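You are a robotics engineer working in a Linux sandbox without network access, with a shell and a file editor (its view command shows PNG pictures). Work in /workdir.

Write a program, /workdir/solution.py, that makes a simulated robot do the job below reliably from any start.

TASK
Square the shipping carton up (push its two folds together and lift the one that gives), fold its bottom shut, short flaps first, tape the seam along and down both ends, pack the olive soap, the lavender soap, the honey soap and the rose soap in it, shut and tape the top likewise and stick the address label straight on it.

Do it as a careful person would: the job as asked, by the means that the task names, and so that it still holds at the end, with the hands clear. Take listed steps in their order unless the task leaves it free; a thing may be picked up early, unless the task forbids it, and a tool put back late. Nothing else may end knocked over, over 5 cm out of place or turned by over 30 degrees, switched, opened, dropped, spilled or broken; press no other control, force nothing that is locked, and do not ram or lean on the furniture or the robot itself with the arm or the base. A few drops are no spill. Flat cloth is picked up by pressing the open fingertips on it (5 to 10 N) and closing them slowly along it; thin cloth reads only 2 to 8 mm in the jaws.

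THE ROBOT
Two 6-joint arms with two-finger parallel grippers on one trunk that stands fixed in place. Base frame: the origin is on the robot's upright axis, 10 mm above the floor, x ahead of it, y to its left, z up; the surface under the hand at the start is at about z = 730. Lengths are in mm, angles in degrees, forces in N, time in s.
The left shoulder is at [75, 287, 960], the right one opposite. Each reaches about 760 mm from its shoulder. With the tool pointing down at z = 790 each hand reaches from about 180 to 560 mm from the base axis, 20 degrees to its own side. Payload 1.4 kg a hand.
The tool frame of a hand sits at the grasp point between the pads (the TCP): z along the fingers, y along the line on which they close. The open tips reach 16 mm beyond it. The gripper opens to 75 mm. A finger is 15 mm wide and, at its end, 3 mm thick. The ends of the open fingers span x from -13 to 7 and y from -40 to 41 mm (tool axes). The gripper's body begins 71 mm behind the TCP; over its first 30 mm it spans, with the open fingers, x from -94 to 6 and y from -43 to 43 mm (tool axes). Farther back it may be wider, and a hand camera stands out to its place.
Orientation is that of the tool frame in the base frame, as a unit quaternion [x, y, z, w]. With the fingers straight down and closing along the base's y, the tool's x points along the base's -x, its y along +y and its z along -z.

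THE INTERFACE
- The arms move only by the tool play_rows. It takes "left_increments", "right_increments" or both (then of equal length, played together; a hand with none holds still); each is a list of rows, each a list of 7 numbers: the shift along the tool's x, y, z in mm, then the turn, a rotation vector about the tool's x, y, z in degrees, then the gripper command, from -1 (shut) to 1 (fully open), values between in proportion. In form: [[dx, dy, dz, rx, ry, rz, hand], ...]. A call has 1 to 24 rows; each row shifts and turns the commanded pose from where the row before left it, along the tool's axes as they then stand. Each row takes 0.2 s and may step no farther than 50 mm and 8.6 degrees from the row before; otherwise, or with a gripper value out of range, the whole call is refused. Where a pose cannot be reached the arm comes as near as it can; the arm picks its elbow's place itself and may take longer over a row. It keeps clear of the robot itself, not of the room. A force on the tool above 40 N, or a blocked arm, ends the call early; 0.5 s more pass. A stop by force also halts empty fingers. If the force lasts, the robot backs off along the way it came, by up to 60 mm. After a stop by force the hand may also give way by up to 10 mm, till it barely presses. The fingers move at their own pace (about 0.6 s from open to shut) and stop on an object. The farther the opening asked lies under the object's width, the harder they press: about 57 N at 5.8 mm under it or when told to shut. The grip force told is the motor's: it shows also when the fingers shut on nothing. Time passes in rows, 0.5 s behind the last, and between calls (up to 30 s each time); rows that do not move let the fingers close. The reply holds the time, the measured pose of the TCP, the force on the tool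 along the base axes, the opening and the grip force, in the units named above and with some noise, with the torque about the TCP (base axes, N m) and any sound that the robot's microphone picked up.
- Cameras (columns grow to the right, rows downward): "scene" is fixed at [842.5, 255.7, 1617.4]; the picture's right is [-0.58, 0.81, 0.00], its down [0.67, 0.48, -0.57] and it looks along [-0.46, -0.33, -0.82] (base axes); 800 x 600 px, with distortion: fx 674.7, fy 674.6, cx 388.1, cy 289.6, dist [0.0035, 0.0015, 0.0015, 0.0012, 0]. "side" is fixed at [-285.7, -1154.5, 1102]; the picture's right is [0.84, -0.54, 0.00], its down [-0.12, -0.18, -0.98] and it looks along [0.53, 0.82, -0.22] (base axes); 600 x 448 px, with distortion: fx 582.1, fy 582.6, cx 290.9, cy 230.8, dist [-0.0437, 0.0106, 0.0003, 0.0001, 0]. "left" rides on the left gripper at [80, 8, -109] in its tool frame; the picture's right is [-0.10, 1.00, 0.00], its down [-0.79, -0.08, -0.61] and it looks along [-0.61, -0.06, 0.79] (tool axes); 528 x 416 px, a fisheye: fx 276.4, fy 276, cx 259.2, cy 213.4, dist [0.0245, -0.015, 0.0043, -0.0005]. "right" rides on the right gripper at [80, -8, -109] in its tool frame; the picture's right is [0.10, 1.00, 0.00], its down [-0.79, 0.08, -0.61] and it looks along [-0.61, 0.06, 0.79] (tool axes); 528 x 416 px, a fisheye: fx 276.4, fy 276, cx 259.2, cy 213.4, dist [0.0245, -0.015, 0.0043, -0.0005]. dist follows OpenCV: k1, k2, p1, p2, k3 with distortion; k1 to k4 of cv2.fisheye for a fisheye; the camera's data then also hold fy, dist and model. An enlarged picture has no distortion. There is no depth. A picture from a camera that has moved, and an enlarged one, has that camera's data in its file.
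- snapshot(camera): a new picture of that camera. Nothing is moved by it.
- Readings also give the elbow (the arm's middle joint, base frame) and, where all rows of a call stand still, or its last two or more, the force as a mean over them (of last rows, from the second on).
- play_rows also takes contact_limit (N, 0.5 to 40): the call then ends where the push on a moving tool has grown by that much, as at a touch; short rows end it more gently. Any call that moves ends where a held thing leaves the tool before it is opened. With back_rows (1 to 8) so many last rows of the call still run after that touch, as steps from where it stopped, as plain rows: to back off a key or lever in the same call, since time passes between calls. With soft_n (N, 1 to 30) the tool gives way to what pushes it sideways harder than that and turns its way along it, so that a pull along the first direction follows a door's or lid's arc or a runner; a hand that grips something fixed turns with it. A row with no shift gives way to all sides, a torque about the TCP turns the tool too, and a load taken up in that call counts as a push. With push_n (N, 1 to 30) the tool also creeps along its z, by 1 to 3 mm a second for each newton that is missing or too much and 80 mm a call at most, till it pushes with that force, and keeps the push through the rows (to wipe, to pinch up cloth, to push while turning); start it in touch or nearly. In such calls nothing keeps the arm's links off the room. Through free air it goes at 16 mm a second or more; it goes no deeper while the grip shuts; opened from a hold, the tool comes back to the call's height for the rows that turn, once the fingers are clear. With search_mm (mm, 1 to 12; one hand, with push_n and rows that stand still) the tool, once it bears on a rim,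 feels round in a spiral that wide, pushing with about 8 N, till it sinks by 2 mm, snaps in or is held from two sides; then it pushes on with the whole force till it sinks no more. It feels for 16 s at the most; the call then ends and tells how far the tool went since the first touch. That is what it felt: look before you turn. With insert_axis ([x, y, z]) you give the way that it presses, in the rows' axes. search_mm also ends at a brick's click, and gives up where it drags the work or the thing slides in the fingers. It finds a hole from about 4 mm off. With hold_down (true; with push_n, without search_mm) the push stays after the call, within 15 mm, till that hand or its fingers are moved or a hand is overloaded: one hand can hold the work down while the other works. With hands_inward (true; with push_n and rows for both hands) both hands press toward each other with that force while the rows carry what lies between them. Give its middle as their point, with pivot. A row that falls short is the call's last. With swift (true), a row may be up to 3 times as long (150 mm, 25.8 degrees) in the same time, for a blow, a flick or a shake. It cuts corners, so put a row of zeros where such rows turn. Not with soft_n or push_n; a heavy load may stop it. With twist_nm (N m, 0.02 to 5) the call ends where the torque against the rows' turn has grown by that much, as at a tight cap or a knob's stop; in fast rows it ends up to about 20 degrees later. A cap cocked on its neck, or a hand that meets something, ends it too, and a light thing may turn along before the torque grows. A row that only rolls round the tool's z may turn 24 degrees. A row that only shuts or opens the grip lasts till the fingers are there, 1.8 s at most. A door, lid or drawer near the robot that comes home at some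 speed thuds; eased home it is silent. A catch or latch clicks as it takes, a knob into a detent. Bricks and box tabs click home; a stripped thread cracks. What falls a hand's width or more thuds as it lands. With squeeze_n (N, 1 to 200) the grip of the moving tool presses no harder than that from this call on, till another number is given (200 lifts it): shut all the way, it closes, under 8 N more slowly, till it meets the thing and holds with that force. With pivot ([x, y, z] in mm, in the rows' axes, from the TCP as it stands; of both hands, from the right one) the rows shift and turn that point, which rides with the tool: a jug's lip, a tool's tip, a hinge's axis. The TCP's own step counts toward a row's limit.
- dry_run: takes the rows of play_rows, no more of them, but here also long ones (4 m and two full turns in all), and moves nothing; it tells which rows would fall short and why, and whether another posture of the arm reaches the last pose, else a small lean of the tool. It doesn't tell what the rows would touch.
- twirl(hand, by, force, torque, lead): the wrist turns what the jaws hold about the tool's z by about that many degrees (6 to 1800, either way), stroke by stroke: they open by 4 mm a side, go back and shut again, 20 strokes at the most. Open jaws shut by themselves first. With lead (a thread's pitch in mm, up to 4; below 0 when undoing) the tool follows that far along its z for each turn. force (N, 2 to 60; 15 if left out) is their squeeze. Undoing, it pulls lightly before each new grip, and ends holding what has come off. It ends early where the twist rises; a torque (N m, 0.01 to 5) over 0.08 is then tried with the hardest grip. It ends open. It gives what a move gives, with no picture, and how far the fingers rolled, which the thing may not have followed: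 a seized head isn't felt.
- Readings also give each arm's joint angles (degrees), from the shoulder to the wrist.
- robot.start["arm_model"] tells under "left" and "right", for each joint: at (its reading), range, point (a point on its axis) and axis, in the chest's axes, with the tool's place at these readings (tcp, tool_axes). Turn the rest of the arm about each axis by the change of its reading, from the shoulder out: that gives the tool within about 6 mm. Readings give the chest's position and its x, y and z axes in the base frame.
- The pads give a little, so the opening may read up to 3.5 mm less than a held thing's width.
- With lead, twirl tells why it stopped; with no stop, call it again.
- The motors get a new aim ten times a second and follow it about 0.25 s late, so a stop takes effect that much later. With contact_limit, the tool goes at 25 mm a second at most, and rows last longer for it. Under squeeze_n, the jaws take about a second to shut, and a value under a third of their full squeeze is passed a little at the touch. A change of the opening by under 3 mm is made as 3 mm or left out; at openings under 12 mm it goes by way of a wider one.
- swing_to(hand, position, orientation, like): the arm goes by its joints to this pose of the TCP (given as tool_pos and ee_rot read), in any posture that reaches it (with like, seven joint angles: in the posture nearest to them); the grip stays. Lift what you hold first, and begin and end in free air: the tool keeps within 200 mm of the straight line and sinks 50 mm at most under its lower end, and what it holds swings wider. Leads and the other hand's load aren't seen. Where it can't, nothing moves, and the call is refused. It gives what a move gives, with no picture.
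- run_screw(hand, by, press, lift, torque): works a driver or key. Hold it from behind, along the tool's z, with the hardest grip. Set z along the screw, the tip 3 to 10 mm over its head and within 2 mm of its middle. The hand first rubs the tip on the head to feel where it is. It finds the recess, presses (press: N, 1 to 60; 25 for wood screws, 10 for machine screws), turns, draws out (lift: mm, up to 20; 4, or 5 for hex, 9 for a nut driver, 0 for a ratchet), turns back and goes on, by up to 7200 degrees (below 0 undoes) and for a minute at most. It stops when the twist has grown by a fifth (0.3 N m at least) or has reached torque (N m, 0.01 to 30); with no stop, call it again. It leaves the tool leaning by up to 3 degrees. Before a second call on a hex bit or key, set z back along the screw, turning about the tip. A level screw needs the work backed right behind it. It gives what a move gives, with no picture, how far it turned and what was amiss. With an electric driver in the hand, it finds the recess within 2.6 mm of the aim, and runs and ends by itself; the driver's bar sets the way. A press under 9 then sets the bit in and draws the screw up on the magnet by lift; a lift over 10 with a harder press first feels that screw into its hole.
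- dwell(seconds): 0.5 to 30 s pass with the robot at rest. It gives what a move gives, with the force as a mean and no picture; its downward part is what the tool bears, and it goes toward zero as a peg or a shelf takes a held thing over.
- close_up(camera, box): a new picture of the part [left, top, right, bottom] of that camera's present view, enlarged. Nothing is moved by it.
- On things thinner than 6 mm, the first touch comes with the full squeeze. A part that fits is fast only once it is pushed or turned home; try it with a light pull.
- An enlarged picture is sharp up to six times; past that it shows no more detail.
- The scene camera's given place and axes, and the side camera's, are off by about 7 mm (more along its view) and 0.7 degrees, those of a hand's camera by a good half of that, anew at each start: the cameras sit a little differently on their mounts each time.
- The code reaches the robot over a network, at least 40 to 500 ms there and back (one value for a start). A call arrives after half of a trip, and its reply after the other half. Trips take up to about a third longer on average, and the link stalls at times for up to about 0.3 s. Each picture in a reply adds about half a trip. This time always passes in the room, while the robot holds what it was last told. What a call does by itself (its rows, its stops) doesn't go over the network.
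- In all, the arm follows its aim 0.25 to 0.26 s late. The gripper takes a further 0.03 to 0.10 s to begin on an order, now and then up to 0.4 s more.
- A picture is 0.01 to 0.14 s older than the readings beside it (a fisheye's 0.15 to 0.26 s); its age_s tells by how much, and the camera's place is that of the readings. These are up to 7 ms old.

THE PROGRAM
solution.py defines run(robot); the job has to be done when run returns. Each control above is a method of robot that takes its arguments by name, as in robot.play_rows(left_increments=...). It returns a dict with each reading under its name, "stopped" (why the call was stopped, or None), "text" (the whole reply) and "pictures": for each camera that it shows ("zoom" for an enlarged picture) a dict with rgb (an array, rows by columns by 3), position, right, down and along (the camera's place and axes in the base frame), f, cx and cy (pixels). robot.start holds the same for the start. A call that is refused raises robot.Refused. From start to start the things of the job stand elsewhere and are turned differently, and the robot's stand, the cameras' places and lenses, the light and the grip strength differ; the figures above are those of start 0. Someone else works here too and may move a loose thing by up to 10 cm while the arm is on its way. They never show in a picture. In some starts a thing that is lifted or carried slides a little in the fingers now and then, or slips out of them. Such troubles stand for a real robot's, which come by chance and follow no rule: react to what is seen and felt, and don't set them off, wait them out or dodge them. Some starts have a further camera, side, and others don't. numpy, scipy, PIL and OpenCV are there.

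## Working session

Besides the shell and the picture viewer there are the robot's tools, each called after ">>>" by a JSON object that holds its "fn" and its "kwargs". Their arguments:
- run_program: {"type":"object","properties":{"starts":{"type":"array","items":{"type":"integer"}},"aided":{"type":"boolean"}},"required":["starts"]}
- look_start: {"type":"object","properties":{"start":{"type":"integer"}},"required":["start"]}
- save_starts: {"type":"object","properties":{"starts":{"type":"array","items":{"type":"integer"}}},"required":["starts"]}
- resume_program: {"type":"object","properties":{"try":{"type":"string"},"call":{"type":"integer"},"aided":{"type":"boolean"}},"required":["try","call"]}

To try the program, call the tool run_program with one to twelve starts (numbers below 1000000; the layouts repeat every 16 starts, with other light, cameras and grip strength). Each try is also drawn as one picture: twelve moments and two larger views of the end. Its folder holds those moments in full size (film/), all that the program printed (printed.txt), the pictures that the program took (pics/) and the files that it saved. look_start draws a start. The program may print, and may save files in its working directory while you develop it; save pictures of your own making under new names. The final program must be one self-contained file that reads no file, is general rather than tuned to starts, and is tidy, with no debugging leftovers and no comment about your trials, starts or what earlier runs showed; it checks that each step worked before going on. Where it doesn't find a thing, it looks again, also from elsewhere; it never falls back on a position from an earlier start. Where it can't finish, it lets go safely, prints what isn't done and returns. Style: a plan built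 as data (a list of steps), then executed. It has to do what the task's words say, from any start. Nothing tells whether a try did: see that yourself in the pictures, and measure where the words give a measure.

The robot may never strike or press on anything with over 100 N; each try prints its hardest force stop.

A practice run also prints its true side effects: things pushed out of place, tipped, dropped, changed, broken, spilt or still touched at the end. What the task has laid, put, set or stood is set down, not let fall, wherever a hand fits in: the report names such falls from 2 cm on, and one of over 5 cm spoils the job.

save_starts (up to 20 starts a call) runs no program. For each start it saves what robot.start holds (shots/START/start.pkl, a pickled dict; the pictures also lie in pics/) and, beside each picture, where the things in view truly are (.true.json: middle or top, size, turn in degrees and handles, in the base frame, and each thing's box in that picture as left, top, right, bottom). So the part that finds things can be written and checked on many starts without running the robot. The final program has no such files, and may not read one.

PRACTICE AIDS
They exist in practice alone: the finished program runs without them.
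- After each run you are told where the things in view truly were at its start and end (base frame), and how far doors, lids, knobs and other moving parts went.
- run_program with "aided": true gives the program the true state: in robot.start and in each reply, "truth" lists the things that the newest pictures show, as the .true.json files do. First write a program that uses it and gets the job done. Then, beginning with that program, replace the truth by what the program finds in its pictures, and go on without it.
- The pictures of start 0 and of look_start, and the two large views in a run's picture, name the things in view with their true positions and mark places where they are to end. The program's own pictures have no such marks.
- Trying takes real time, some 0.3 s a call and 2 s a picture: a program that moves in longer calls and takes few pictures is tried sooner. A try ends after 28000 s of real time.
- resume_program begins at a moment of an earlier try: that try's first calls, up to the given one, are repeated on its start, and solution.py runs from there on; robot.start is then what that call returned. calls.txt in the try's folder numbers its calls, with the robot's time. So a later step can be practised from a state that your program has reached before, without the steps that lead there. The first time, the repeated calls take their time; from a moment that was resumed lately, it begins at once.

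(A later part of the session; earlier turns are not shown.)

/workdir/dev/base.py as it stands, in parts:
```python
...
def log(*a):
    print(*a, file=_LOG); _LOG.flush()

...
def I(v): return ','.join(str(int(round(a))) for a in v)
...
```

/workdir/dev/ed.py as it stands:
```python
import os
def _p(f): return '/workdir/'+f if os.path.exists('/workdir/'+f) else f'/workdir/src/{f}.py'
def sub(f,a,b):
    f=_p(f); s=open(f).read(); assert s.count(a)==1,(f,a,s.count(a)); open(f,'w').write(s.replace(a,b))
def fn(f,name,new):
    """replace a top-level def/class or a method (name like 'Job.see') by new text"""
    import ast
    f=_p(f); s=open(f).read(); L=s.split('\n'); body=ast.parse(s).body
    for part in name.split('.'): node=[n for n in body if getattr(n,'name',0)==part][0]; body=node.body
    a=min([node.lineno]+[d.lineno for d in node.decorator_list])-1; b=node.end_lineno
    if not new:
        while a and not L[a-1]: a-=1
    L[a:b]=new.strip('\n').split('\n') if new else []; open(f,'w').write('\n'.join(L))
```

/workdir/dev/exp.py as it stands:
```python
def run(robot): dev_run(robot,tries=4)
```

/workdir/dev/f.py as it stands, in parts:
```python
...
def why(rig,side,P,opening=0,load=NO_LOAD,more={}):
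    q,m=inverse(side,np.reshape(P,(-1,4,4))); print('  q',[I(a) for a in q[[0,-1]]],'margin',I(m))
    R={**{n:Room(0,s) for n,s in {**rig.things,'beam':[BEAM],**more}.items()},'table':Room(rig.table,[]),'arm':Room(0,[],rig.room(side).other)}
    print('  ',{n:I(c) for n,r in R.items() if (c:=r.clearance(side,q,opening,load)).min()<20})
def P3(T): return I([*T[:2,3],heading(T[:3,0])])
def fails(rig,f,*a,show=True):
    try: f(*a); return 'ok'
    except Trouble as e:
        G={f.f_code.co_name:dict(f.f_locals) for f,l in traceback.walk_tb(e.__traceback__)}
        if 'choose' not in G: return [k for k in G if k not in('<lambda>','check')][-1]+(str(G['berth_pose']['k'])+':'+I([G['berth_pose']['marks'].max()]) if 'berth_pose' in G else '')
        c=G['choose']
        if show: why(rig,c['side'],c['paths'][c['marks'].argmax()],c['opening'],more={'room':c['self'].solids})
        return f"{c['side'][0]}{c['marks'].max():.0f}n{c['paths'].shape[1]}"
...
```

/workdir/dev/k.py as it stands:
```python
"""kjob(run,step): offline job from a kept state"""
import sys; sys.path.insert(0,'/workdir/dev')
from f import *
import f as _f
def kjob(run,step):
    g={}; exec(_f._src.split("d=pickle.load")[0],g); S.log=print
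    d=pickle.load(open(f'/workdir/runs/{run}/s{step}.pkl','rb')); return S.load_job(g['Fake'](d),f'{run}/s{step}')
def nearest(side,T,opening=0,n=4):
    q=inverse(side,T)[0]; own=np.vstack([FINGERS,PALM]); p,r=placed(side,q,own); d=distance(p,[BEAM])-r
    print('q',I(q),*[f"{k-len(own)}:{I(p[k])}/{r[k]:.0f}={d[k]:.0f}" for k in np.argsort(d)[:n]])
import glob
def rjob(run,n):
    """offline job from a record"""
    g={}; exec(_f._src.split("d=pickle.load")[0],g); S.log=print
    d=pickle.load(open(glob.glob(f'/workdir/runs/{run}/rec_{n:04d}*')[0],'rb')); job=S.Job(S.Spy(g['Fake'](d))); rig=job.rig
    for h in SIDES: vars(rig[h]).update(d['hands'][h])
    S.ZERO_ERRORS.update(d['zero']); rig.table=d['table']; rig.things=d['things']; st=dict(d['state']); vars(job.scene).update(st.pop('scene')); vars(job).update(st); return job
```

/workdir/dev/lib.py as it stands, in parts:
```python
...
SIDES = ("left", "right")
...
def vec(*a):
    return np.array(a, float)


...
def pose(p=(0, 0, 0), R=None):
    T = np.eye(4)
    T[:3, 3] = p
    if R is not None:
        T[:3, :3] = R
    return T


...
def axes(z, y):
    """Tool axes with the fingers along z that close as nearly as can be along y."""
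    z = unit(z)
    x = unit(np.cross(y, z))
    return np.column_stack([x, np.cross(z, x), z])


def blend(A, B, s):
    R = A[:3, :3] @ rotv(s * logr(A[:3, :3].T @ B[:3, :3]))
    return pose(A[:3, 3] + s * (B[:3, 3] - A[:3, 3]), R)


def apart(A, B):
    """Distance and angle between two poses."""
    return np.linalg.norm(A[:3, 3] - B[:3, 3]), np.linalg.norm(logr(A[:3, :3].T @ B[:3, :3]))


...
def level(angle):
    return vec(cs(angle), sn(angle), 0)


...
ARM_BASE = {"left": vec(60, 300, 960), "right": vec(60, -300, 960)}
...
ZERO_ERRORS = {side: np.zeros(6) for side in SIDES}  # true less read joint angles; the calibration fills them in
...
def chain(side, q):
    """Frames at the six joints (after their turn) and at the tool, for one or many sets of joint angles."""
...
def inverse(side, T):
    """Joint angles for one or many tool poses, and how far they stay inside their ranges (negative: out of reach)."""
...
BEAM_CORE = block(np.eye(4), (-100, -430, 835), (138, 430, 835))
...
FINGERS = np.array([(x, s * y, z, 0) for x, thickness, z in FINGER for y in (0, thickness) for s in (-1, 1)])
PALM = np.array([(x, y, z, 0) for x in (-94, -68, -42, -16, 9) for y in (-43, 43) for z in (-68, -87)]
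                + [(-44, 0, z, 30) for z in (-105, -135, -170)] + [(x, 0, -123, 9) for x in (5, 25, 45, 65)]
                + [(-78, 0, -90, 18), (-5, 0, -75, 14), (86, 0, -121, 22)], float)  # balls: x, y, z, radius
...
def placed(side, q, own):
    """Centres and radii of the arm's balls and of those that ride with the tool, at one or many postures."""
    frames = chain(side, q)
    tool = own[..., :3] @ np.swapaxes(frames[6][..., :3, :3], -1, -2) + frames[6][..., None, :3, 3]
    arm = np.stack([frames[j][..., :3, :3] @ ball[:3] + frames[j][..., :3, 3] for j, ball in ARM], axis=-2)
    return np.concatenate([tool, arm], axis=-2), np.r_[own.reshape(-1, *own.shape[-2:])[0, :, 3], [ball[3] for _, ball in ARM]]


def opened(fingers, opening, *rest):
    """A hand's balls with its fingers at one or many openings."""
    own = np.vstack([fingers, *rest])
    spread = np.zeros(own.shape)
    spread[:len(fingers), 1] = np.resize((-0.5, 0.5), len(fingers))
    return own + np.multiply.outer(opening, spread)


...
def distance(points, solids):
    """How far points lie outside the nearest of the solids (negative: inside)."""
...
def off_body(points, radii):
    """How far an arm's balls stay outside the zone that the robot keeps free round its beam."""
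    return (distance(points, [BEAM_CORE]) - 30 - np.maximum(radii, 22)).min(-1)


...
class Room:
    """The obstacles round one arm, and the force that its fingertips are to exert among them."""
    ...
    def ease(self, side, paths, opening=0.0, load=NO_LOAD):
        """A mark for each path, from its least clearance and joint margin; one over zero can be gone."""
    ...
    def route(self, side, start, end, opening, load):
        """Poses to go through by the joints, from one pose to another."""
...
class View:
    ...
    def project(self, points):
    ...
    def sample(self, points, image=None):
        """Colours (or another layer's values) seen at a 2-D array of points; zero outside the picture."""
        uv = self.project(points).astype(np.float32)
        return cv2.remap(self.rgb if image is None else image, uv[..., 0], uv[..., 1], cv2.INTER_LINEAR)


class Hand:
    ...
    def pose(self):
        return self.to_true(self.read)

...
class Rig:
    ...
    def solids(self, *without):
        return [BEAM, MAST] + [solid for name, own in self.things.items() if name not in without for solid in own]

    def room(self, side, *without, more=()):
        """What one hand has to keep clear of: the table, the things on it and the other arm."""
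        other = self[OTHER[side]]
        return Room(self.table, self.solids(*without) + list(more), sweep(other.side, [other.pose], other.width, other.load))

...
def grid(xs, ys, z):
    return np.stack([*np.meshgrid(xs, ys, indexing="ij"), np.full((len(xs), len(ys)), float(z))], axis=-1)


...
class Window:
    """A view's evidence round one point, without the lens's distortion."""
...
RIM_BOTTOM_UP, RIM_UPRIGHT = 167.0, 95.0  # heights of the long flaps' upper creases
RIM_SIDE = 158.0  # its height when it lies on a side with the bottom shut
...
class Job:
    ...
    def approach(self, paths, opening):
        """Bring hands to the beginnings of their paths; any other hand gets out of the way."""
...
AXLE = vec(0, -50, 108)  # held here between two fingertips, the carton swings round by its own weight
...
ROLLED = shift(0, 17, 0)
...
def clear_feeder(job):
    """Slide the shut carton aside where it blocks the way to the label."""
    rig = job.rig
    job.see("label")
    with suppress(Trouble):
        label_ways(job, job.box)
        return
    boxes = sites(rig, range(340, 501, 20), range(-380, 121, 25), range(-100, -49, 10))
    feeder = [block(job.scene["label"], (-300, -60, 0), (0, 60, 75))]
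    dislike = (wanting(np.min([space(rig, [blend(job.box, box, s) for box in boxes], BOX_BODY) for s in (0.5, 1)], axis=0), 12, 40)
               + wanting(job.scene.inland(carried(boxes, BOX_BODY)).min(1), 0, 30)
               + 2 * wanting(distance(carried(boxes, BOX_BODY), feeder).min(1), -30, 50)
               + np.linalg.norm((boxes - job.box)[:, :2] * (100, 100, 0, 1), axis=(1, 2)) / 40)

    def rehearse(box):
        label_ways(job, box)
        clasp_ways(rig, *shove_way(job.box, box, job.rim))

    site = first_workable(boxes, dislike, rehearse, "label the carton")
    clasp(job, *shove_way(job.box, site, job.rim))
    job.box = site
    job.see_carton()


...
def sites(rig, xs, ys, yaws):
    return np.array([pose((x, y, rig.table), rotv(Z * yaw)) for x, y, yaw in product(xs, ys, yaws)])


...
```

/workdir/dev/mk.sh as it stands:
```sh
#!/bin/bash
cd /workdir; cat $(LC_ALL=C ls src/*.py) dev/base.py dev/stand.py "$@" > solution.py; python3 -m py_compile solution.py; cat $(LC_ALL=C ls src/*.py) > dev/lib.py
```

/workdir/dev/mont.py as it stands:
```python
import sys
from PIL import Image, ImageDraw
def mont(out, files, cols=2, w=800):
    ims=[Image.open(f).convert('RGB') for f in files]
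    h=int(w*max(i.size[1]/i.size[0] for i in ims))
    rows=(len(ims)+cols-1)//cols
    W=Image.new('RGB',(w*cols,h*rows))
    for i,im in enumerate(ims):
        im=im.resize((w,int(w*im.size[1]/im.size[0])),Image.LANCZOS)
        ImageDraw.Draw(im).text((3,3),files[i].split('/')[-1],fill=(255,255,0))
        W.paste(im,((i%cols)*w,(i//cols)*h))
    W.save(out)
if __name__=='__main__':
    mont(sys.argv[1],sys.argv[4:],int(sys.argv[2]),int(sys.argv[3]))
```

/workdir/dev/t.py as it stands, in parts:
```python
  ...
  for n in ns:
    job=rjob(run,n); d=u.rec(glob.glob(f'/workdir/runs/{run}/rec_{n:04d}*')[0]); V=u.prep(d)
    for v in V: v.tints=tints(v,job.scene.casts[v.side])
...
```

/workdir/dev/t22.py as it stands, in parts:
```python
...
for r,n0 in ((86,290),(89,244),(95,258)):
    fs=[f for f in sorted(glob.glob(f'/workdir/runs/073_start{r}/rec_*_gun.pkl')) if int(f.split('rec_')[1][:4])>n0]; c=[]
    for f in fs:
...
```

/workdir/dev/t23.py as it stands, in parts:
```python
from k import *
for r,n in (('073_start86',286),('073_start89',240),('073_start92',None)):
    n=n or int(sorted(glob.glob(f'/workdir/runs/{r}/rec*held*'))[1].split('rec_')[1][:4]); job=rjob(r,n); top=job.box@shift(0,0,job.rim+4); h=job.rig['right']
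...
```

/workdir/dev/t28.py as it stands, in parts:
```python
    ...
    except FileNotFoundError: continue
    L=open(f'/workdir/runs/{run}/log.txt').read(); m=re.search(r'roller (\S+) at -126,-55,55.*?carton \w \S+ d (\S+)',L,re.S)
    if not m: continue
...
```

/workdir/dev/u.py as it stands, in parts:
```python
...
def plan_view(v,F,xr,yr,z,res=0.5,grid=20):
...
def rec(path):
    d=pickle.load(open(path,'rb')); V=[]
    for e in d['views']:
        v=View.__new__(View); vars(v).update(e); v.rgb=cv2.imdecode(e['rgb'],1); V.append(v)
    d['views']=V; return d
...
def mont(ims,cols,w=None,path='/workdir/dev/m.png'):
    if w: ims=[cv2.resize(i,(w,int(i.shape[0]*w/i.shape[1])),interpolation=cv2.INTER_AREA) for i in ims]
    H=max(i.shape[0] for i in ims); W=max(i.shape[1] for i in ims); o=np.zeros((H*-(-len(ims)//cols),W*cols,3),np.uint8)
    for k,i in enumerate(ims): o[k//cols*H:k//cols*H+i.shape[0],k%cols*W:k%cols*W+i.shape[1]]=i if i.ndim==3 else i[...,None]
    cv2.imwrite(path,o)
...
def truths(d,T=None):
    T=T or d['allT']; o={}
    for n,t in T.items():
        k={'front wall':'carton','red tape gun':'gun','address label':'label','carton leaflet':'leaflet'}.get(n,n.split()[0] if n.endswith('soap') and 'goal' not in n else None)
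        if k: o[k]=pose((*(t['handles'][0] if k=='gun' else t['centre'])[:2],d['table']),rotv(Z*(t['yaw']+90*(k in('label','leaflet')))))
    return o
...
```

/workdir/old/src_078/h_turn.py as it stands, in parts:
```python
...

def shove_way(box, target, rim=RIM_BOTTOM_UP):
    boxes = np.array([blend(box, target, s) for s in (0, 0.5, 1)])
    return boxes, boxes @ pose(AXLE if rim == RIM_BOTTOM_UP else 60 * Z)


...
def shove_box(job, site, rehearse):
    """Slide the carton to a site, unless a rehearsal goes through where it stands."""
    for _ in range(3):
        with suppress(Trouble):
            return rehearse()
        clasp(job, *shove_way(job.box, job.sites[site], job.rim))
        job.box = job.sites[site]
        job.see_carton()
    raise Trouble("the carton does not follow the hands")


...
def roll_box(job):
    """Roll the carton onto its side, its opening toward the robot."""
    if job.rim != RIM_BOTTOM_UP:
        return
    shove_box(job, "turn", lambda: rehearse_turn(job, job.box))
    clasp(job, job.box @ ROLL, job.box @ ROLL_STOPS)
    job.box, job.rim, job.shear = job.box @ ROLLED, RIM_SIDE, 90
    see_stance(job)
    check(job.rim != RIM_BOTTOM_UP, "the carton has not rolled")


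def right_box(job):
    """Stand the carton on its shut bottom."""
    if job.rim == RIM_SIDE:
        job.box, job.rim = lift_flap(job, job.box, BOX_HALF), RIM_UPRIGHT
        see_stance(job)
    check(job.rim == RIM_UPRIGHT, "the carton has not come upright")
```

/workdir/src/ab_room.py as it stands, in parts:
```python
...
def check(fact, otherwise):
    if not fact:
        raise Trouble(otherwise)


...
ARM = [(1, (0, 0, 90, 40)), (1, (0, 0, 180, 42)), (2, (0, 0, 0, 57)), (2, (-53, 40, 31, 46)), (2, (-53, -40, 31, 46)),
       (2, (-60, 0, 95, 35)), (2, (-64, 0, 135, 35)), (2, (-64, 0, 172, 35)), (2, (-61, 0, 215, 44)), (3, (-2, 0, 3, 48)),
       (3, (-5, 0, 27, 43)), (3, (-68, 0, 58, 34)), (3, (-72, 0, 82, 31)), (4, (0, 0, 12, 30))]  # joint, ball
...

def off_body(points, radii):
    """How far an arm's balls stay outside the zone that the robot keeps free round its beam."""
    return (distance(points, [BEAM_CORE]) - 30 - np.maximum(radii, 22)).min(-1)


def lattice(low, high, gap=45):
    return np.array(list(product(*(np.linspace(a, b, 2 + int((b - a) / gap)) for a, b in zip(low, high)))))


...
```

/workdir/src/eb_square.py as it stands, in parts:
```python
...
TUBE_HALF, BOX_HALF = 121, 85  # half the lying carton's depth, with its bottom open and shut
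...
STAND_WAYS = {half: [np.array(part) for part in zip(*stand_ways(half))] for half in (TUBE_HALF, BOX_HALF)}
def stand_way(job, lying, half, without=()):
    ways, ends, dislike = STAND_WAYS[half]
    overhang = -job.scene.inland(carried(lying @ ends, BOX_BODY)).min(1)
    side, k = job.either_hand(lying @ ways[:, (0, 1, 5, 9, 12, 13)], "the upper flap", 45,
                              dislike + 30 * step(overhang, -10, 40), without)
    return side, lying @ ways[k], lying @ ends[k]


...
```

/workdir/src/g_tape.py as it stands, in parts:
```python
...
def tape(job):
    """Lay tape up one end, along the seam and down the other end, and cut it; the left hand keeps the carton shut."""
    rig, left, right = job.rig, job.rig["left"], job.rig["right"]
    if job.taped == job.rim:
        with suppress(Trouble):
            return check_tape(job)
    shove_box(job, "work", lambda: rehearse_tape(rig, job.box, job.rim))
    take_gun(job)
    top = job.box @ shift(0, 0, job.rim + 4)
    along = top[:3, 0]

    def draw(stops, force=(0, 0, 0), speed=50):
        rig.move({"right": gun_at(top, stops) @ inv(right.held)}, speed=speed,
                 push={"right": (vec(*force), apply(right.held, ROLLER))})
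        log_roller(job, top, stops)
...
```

```bash
cd /workdir; sed -n '/^def lift_flap/,/^def stand_up/p' src/eb_square.py; cat > dev/t30.py <<'E'
import sys; sys.path.insert(0,'/workdir/dev')
from k import *
job=kjob('078_start98',12); rig=job.rig
for s in (1,.5,.25,0):
  for held in (AXLE,(0,-68,108),(0,-68,150)):
    b=np.array([blend(job.box,job.sites['turn'],s*t) for t in (0,.5,1)]); print(fails(rig,clasp_ways,rig,b,b@pose(held)),end=' ')
  print()
job=kjob('078_start109',13); rig=job.rig; print(P3(job.box),P3(job.sites['turn']@ROLLED),S.ZERO_ERRORS['right'].round(1))
side,path,end=stand_way(job,job.box,BOX_HALF); print(side); why(rig,side,path[[0,1,5,9,12,13]],45)
q=inverse(side,path[0])[0]; own=opened(FINGERS,45,PALM); p,r=placed(side,q-S.ZERO_ERRORS[side],own); d=distance(p,[BEAM_CORE])-np.maximum(r,22); print(*[f"{k-len(own)}:{I(p[k])}/{r[k]:.0f}={d[k]:.0f}" for k in np.argsort(d)[:4]])
ways, ends, dislike = STAND_WAYS[BOX_HALF]; room = Room(rig.table, rig.solids("carton"))
for B in (job.box,job.sites['turn']@ROLLED): print([room.ease(s,B@ways[:,(0,1,5,9,12,13)],45).max().round() for s in SIDES])
h=rig[side]; R=rig.room(side).route(side,h.goal,path[0],45,h.load); Q=inverse(side,np.array([h.goal,*R]))[0]
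for a,b in zip(Q,Q[1:]):
    st=np.linspace(a,b,12); print(I(a),I(b),I(off_body(*placed(side,st-S.ZERO_ERRORS[side],own))))
E
python3 dev/t30.py; awk '/^#12/,/TROUBLE/' runs/078_start109/log.txt | cut -c1-150 | head -9
```

```text
def lift_flap(job, lying, half):
    """Stand the lying carton up by its upper flap; tells where it should then be."""
    rig = job.rig
    side, path, box = stand_way(job, lying, half)
    job.approach({side: path}, 45)
    rig.move({side: path[1:3]}, speed=60)
    for T, opening in zip(path[3:], (30, 15, 0)):
        rig[side].opening = opening
        rig.move({side: T}, speed=60, squeeze_n=200)
    DEV(job, 'pinched', [side])
    check(rig[side].width > 1, "the flap is not in the fingers")
    rig.move({side: path[6:-1]}, speed=100)
    rig.grip({side: 30})
    rig.move({side: path[-1]})
    return box


def stand_up(job):
clasp_ways clasp_ways clasp_ways 
clasp_ways clasp_ways clasp_ways 
clasp_ways clasp_ways clasp_ways 
clasp_ways clasp_ways clasp_ways 
322,-234,-80 412,-211,-78 [-1.4  0.   0.2 -0.5  0.7 -2.3]
right
  q ['-65,-3,156,56,64,-21', '-11,26,89,75,25,68'] margin 19,7,12,39,24,13
   {'walls': '3,17,84,115,136,136', 'leaflet': '3,17,84,115,136,136', 'carton': '3,-17,3,34,-12,31', 'label': '3,17,84,115,136,136', 'rose': '3,17,84,115,136,136', 'lavender': '3,17,84,115,136,136', 'olive': '3,17,84,115,136,136', 'honey': '3,17,84,115,136,136', 'gun': '3,17,84,115,136,136', 'beam': '3,17,84,112,106,106', 'table': '3,17,84,115,136,136', 'arm': '3,17,84,115,93,97'}
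-44:163,-330,883/0=33 -48:149,-310,890/0=34 -40:178,-351,877/0=36 -60:165,-300,890/0=39
[np.float64(-5.0), np.float64(3.0)]
[np.float64(6.0), np.float64(18.0)]
-71,29,114,83,48,88 -65,-17,147,80,64,-21 40,44,45,46,45,43,43,45,49,54,61,67
-65,-17,147,80,64,-21 -65,-3,156,56,64,-21 67,61,55,49,43,38,32,26,20,14,8,3
#12 [295] 524s roll the carton onto its side
[302] clasp |l 320,-102,865 e-14,20,-22 7d F-6,15,1 M10,0,-5 w0.0 |r 360,-344,855 e19,-24,-18 12d F5,-14,0 M-9,-4,-9 w0.0
  [309] carton l 395,-221,-78 d 5,-1,0 a 90,90,90,90 true 90,90,?,90 sh 88/88 q 81/1
[315] clasp |l 414,-88,889 e-9,13,-5 4d F-7,18,2 M5,-1,-9 w0.0 |r 444,-332,886 e9,-24,-17 9d F-1,-14,4 M-16,0,6 w0.0
  [322] carton l 324,-236,-80 d 1,-90,-2 a 90,90,90,90 true 90,90,90,? sh 90/88 q 87/3
  [326] carton r 322,-234,-80 d -2,-2,-1 a 90,90,90,90 true 90,90,90,? sh 90/88 q 89/4
  orange -4,-2,-2
  orange -1,-1,-2
#13 [331] 598s stand the carton on its bottom
```

```bash
cd /workdir; for f in runs/07[378]_*/log.txt runs/068_*/log.txt; do awk -v f=$f '/^#12/{on=1} /^#13/{on=0; if(c)printf "%s:%s ",substr(f,6,3) substr(f,15,3),c} on&&/clasp/{n=1} on&&n&&/carton [lr]/{c=$6; n=0}' $f; done; ls runs/078_start109/*clasp* runs/078_start102/*clasp*; python3 dev/mont.py dev/m.png 3 450 $(for s in 109 102 96; do ls runs/078_start$s/*clasp* | tail -1; done)
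```

```text
07382/:7,0,-1 07384/:0,-5,1 07385/:-1,-1,-1 07392/:4,-4,1 07791/:0,-1,2 078102:6,-2,3 078103:6,3,4 078104:2,-5,2 078106:6,-6,2 078109:1,-90,-2 078111:1,-5,2 07896/:4,-2,4 07897/:0,-4,-1 06864/:8,-2,0 06865/:2,-3,-2 06867/:0,3,-5 06870/:-4,-158,2 06871/:2,1,-2 06872/:-3,7,-6 06874/:-4,3,-1 06876/:-1,-1,-1 06877/:-3,3,-5 runs/078_start102/015_scene_clasp.png
runs/078_start102/016_scene_clasp.png
runs/078_start109/013_scene_clasp.png
runs/078_start109/014_scene_clasp.png
```

View /workdir/dev/m.png

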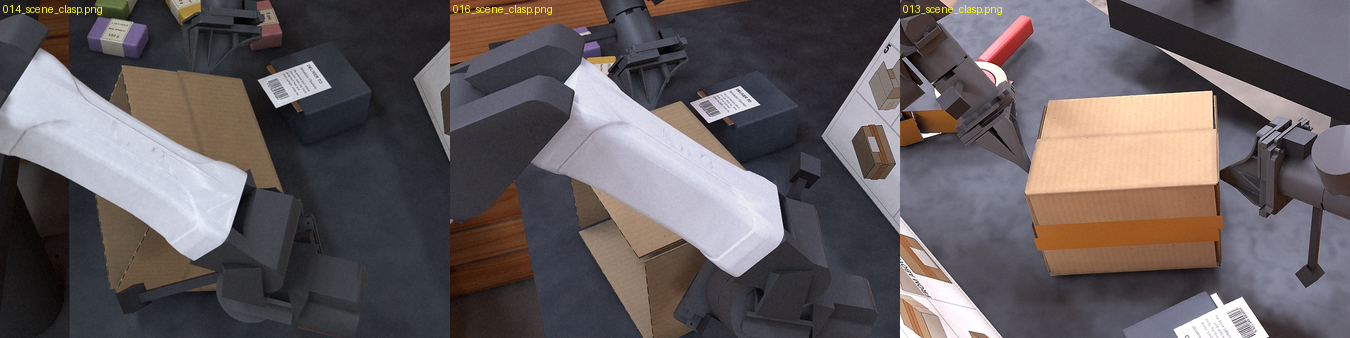

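```bash
cd /workdir; cat > dev/t30.py <<'E'
import sys; sys.path.insert(0,'/workdir/dev')
from k import *
job=kjob('078_start109',13); rig=job.rig
side,path,end=stand_way(job,job.box,BOX_HALF); own=opened(FINGERS,45,PALM)
_p=rig.play
def play(hands,aims,o):
    if hands[0].side=='right':
        print(len(aims)-1)
        for k in (11,12,13,14):
            if k<len(aims):
                p,r=placed(side,inverse(side,aims[k][0])[0],own); d=distance(p,[BEAM_CORE])-r; print(k,I(inverse(side,aims[k][0])[0]),*[f"{I(own[j,:3]) if j<len(own) else j-len(own)}:{I(p[j])}={d[j]:.0f}" for j in np.argsort(d)[:3]])
    return _p(hands,aims,o)
rig.play=play; job.approach({side:path},45)
E
python3 dev/t30.py; grep -h "SHORT" runs/07[3-8]*/log.txt runs/068*/log.txt | grep -v "row 1 " | cut -c1-100 | sort | uniq | head -20; grep -c SHORT runs/07[3-8]*/log.txt | grep -v ":0"
```

```text
18
11 -65,-2,136,82,58,16 -94,-50,-52:180,-406,925=99 -94,-43,-68:175,-420,936=107 -94,-43,-87:163,-432,944=111
12 -65,-5,138,81,59,9 -94,-50,-52:184,-404,926=102 -94,-43,-68:179,-417,937=110 -94,-43,-87:167,-428,945=114
13 -65,-8,140,81,60,2 -94,-50,-52:189,-401,927=106 -94,-43,-68:184,-413,939=114 -72,-48,-44:189,-381,938=115
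14 -64,-11,143,81,61,-5 -94,-50,-52:194,-399,930=110 -72,-48,-44:192,-377,939=117 -94,-43,-68:188,-410,942=118
  [225] right SHORT: row 3 (row 3: joint 4 at its end (1 is at the shoulder); short by 10.0 mm and 3
  [236] right SHORT: row 3 (row 3: other arm; short by 8.0 mm and 0.0 degrees)
  [242] right SHORT: row 4 (row 4: joint 4 at its end (1 is at the shoulder); short by 13.0 mm and 5
  [256] right SHORT: row 5 (row 5: joint 4 at its end (1 is at the shoulder); short by 7.0 mm and 0.
  [283] right SHORT: row 5 (row 5: other arm; short by 6.0 mm and 0.0 degrees)
  [296] right SHORT: row 24 (row 24: other arm; short by 4.0 mm and 0.0 degrees) / heard: rip, rip, 
  [301] right SHORT: row 5 (row 5: other arm; short by 8.0 mm and 0.0 degrees)
  [302] right SHORT: row 5 (row 5: other arm; short by 6.0 mm and 0.0 degrees)
  [312] right SHORT: row 7 (row 7: other arm; short by 7.0 mm and 0.0 degrees)
  [317] right SHORT: row 2 (row 2: other arm; short by 5.0 mm and 4.0 degrees)
  [327] right SHORT: row 6 (row 6: other arm; short by 10.0 mm and 0.0 degrees)
  [334] right SHORT: row 13 (row 13: robot's body; short by 5.0 mm and 3.0 degrees)
  [373] right SHORT: row 13 (row 13: robot's body; short by 6.0 mm and 4.0 degrees)
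  [385] left SHORT: row 20 (row 20: other arm; short by 15.0 mm and 4.0 degrees)
  [391] left SHORT: row 6 (row 6: other arm; short by 4.0 mm and 0.0 degrees)
  [391] right SHORT: row 5 (row 5: other arm; short by 5.0 mm and 0.0 degrees)
  [400] right SHORT: row 12 (row 12: robot's body; short by 10.0 mm and 7.0 degrees)
  [401] right SHORT: row 18 (row 18: robot's body; short by 8.0 mm and 3.0 degrees)
  [412] left SHORT: row 10 (row 10: other arm; short by 7.0 mm and 2.0 degrees)
  [419] left SHORT: row 7 (row 7: other arm; short by 11.0 mm and 0.0 degrees)
runs/073_start92/log.txt:1
runs/073_start95/log.txt:1
runs/078_start109/log.txt:50
```

```bash
cd /workdir; cat > dev/t31.py <<'E'
import sys; sys.path.insert(0,'/workdir/dev')
from u import *
own=opened(FINGERS,45,PALM)
for q in ((-65,-5,138,81,59,9),(-65,-8,140,81,60,2),(-65,-3,156,56,64,-21)):
    p,r=placed('right',vec(*q),own); F=chain('right',vec(*q))
    d=np.linalg.norm((p-ARM_BASE['right'])[:,:2],axis=1)-r; d[len(own):len(own)+7]=999
    print(q,*[f"{I(own[j,:3]) if j<len(own) else j-len(own)}:{I(p[j])}={d[j]:.0f}" for j in np.argsort(d)[:4]])
E
python3 dev/t31.py; grep -l "robot's body" runs/*/log.txt; grep -h -m2 -o "right hand out of reach[^\\]*" runs/078_start109/printed.txt | head -2; grep -n "SHORT" dev/base.py
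```

```text
(-65, -5, 138, 81, 59, 9) 86,0,-121:133,-339,1105=60 65,0,-123:136,-355,1092=85 45,0,-123:141,-369,1079=98 9,-43,-87:143,-358,1013=101
(-65, -8, 140, 81, 60, 2) 86,0,-121:117,-324,1095=40 65,0,-123:123,-341,1084=66 45,0,-123:129,-356,1073=80 9,-43,-87:137,-351,1007=92
(-65, -3, 156, 56, 64, -21) 86,0,-121:78,-290,973=-2 65,0,-123:88,-309,970=20 45,0,-123:99,-325,966=37 25,0,-123:110,-341,963=56
runs/048_start10/log.txt
runs/048_start11/log.txt
runs/050_start7/log.txt
runs/052_start10/log.txt
runs/053_start11/log.txt
runs/055_start11/log.txt
runs/057_start11/log.txt
runs/059_start11/log.txt
runs/062_start14/log.txt
runs/065_start63/log.txt
runs/068_start70/log.txt
runs/078_start109/log.txt
20:                if extra and 'as much as was asked' not in extra[0]: log(f'  [{s.n}]',' / '.join(extra).replace(' hand out of reach, approached as far as the arm can',' SHORT').replace('the arm would meet the ','').replace('the force on the tool changed by as much as was asked','touch').split('; the commanded pose')[0][:150])
```

```bash
cd /workdir; grep -n "off_body" src/*.py; python3 - <<'E'
import sys; sys.path.insert(0,'dev')
from ed import *
fn('src/ab_room.py','off_body','''def off_body(points, radii):
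    """How far an arm's balls stay outside the zones that the robot keeps free round its beam and that arm's upper part."""
    lower, upper = (points[..., k - len(ARM), None, None, :] for k in (0, 1))
    line = lower + (upper - lower) * np.linspace(-1, 1, 4)[:, None]
    tips_and_camera = points[..., (0, 1, len(FINGERS) + len(PALM) - 1), None, :]
    return np.minimum((distance(points, [BEAM_CORE]) - 30 - np.maximum(radii, 22)).min(-1),
                      np.linalg.norm(tips_and_camera - line, axis=-1).min((-1, -2)) - 80)
''')
fn('src/h_turn.py','shove_way','''def shove_way(box, target, rim=RIM_BOTTOM_UP):
    boxes = np.array([blend(box, target, s) for s in (0, 0.5, 1)])
    return boxes, boxes @ pose({RIM_BOTTOM_UP: AXLE, RIM_SIDE: (0, 20, 110), RIM_UPRIGHT: (0, 0, 60)}[rim])
''')
sub('src/h_turn.py','''job.sites[site], job.rim))
        job.box = job.sites[site]''','''site, job.rim))
        job.box = site''')
sub('src/h_turn.py','shove_box(job, "turn", ','shove_box(job, job.sites["turn"], ')
sub('src/g_tape.py','shove_box(job, "work", ','shove_box(job, job.sites["work"], ')
sub('src/h_turn.py','''    if job.rim == RIM_SIDE:
        job.box''','''    if job.rim == RIM_SIDE:
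        site = job.sites["turn"] @ ROLLED
        with suppress(Trouble):
            shove_box(job, site, lambda: check(vec(*apart(job.box, site)) @ (1, 2) < 40 / (1 + job.attempt), "it lies amiss"))
        job.box''')
E
dev/mk.sh dev/exp.py; cat > dev/t30.py <<'E'
import sys; sys.path.insert(0,'/workdir/dev')
from k import *
for run in ('078_start109','068_start70'):
    job=kjob(run,13); rig=job.rig; print(fails(rig,stand_way,job,job.box,BOX_HALF),fails(rig,clasp_ways,rig,*shove_way(job.box,job.sites['turn']@ROLLED,RIM_SIDE)))
E
python3 dev/t30.py
```

```text
src/ab_room.py:103:def off_body(points, radii):
src/ab_room.py:132:        least = np.minimum(least, off_body(*placed(side, asked, own)))
ok ok
ok ok
```

```bash
cd /workdir; for r in 073_start86 073_start89 073_start95 078_start99; do echo $r $(ls runs/$r | grep "gun.pkl" | sed 's/rec_0*//; s/_gun.pkl//' | tr '\n' ' '); grep -n "thud\|left the tool" runs/$r/log.txt | grep -v TROUBLE | cut -c1-120; done; cd dev; cat > t32.py <<'E'
from u import *
ims=[]
for run,after in (('073_start86',0),('073_start89',0),('073_start95',0),('078_start99',340)):
    L=open(f'/workdir/runs/{run}/log.txt').read(); n=int(re.findall(r'\[(\d+)\] heard: [^\n]*thud',L)[-1])
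    fs=[f for f in sorted(glob.glob(f'/workdir/runs/{run}/rec_*gun.pkl')) if int(f.split('rec_')[1][:4])>n]
    d=rec(fs[2]); t=d['allT']['red tape gun']; c=vec(*t['centre']); print(run,fs[2][-16:],t['centre'],t['size'],t['yaw'],t.get('handles'))
    V=sorted(d['views'],key=lambda v:np.linalg.norm(v.project(c)-v.centre))
    for v in V[:2]:
        w=Window(v,v.rgb,c,260); o=np.arange(-150,151)*w.half/150; ims.append(v.sample(w.eye+grid(o,o,w.focal).swapaxes(0,1)@w.axes.T)[...,::-1])
mont(ims,4)
E
python3 t32.py
```

```text
073_start86 262 265 271 275 305 308 332 335 358 361
62:  [290] heard: snap, thud / stopped in row 10 (right hand): the held thing left the tool
073_start89 216 219 225 229 259 262 286 296
53:  [244] heard: snap, thud / stopped in row 10 (right hand): the held thing left the tool
073_start95 246 249 273 277 301 305 328 332
54:  [258] heard: thud / stopped in row 15 (right hand): the held thing left the tool
078_start99 235 238 244 248 290 322 326 350 353 377 380
14:  [87] stopped in row 9 (left hand): the held thing left the tool
82:  [335] heard: thud / stopped in row 24 (left hand): the force on the tool passed its limit at 41 N (the readings are
073_start86 rec_0332_gun.pkl [740.0, -433.0, 786.0] [307.0, 125.0, 58.0] 117.0 [[782.0, -516.0, 768.0]]
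073_start89 rec_0286_gun.pkl [780.0, -349.0, 770.0] [307.0, 125.0, 58.0] -176.0 [[872.0, -325.0, 770.0]]
073_start95 rec_0301_gun.pkl [227.0, -715.0, 772.0] [307.0, 125.0, 58.0] 82.0 [[197.0, -805.0, 766.0]]
078_start99 rec_0377_gun.pkl [685.0, -582.0, 797.0] [307.0, 125.0, 58.0] 131.0 [[747.0, -652.0, 779.0]]
```

View /workdir/dev/m.png

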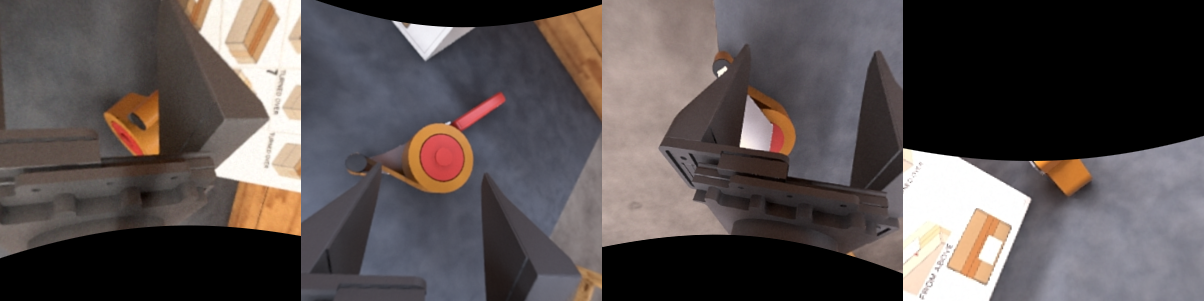

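```bash
cd /workdir/dev; cat > t33.py <<'E'
from u import *
ims=[]
for run,n,z in (('078_start99',235,52),('078_start101',280,8)):
    d=rec(glob.glob(f'/workdir/runs/{run}/rec_{n:04d}*')[0]); ims.append(plan_view(d['views'][0],d['place'],(40,260),(-80,100),z,0.55))
for run,n in (('078_start99',244),('078_start110',275),('073_start95',305),('073_start86',271)):
    d=rec(glob.glob(f'/workdir/runs/{run}/rec_{n:04d}*')[0]); t=d['allT']['red tape gun']; c=vec(*t['centre'])+70*level(t['yaw']); v=d['views'][-1]
    w=Window(v,v.rgb,c,120); o=np.arange(-200,200)*w.half/200; ims.append(v.sample(w.eye+grid(o,o[40:-40],w.focal).swapaxes(0,1)@w.axes.T)[...,::-1])
mont(ims,3)
E
python3 t33.py; ls ../runs/028_start7/*.png ../runs/029*/*.png | head -20
```

```text
../runs/028_start7/000_side_.png
../runs/028_start7/001_scene_.png
../runs/028_start7/002_r.png
../runs/028_start7/003_side_.png
../runs/028_start7/004_scene_.png
../runs/028_start7/005_r.png
../runs/028_start7/006_side_.png
../runs/028_start7/007_scene_.png
../runs/028_start7/008_r.png
../runs/028_start7/009_side_.png
../runs/028_start7/010_scene_.png
../runs/028_start7/011_r.png
../runs/028_start7/film.png
../runs/029_start7/000_side_.png
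../runs/029_start7/001_side_.png
../runs/029_start7/002_side_.png
../runs/029_start7/003_side_.png
../runs/029_start7/004_side_.png
../runs/029_start7/film.png
```

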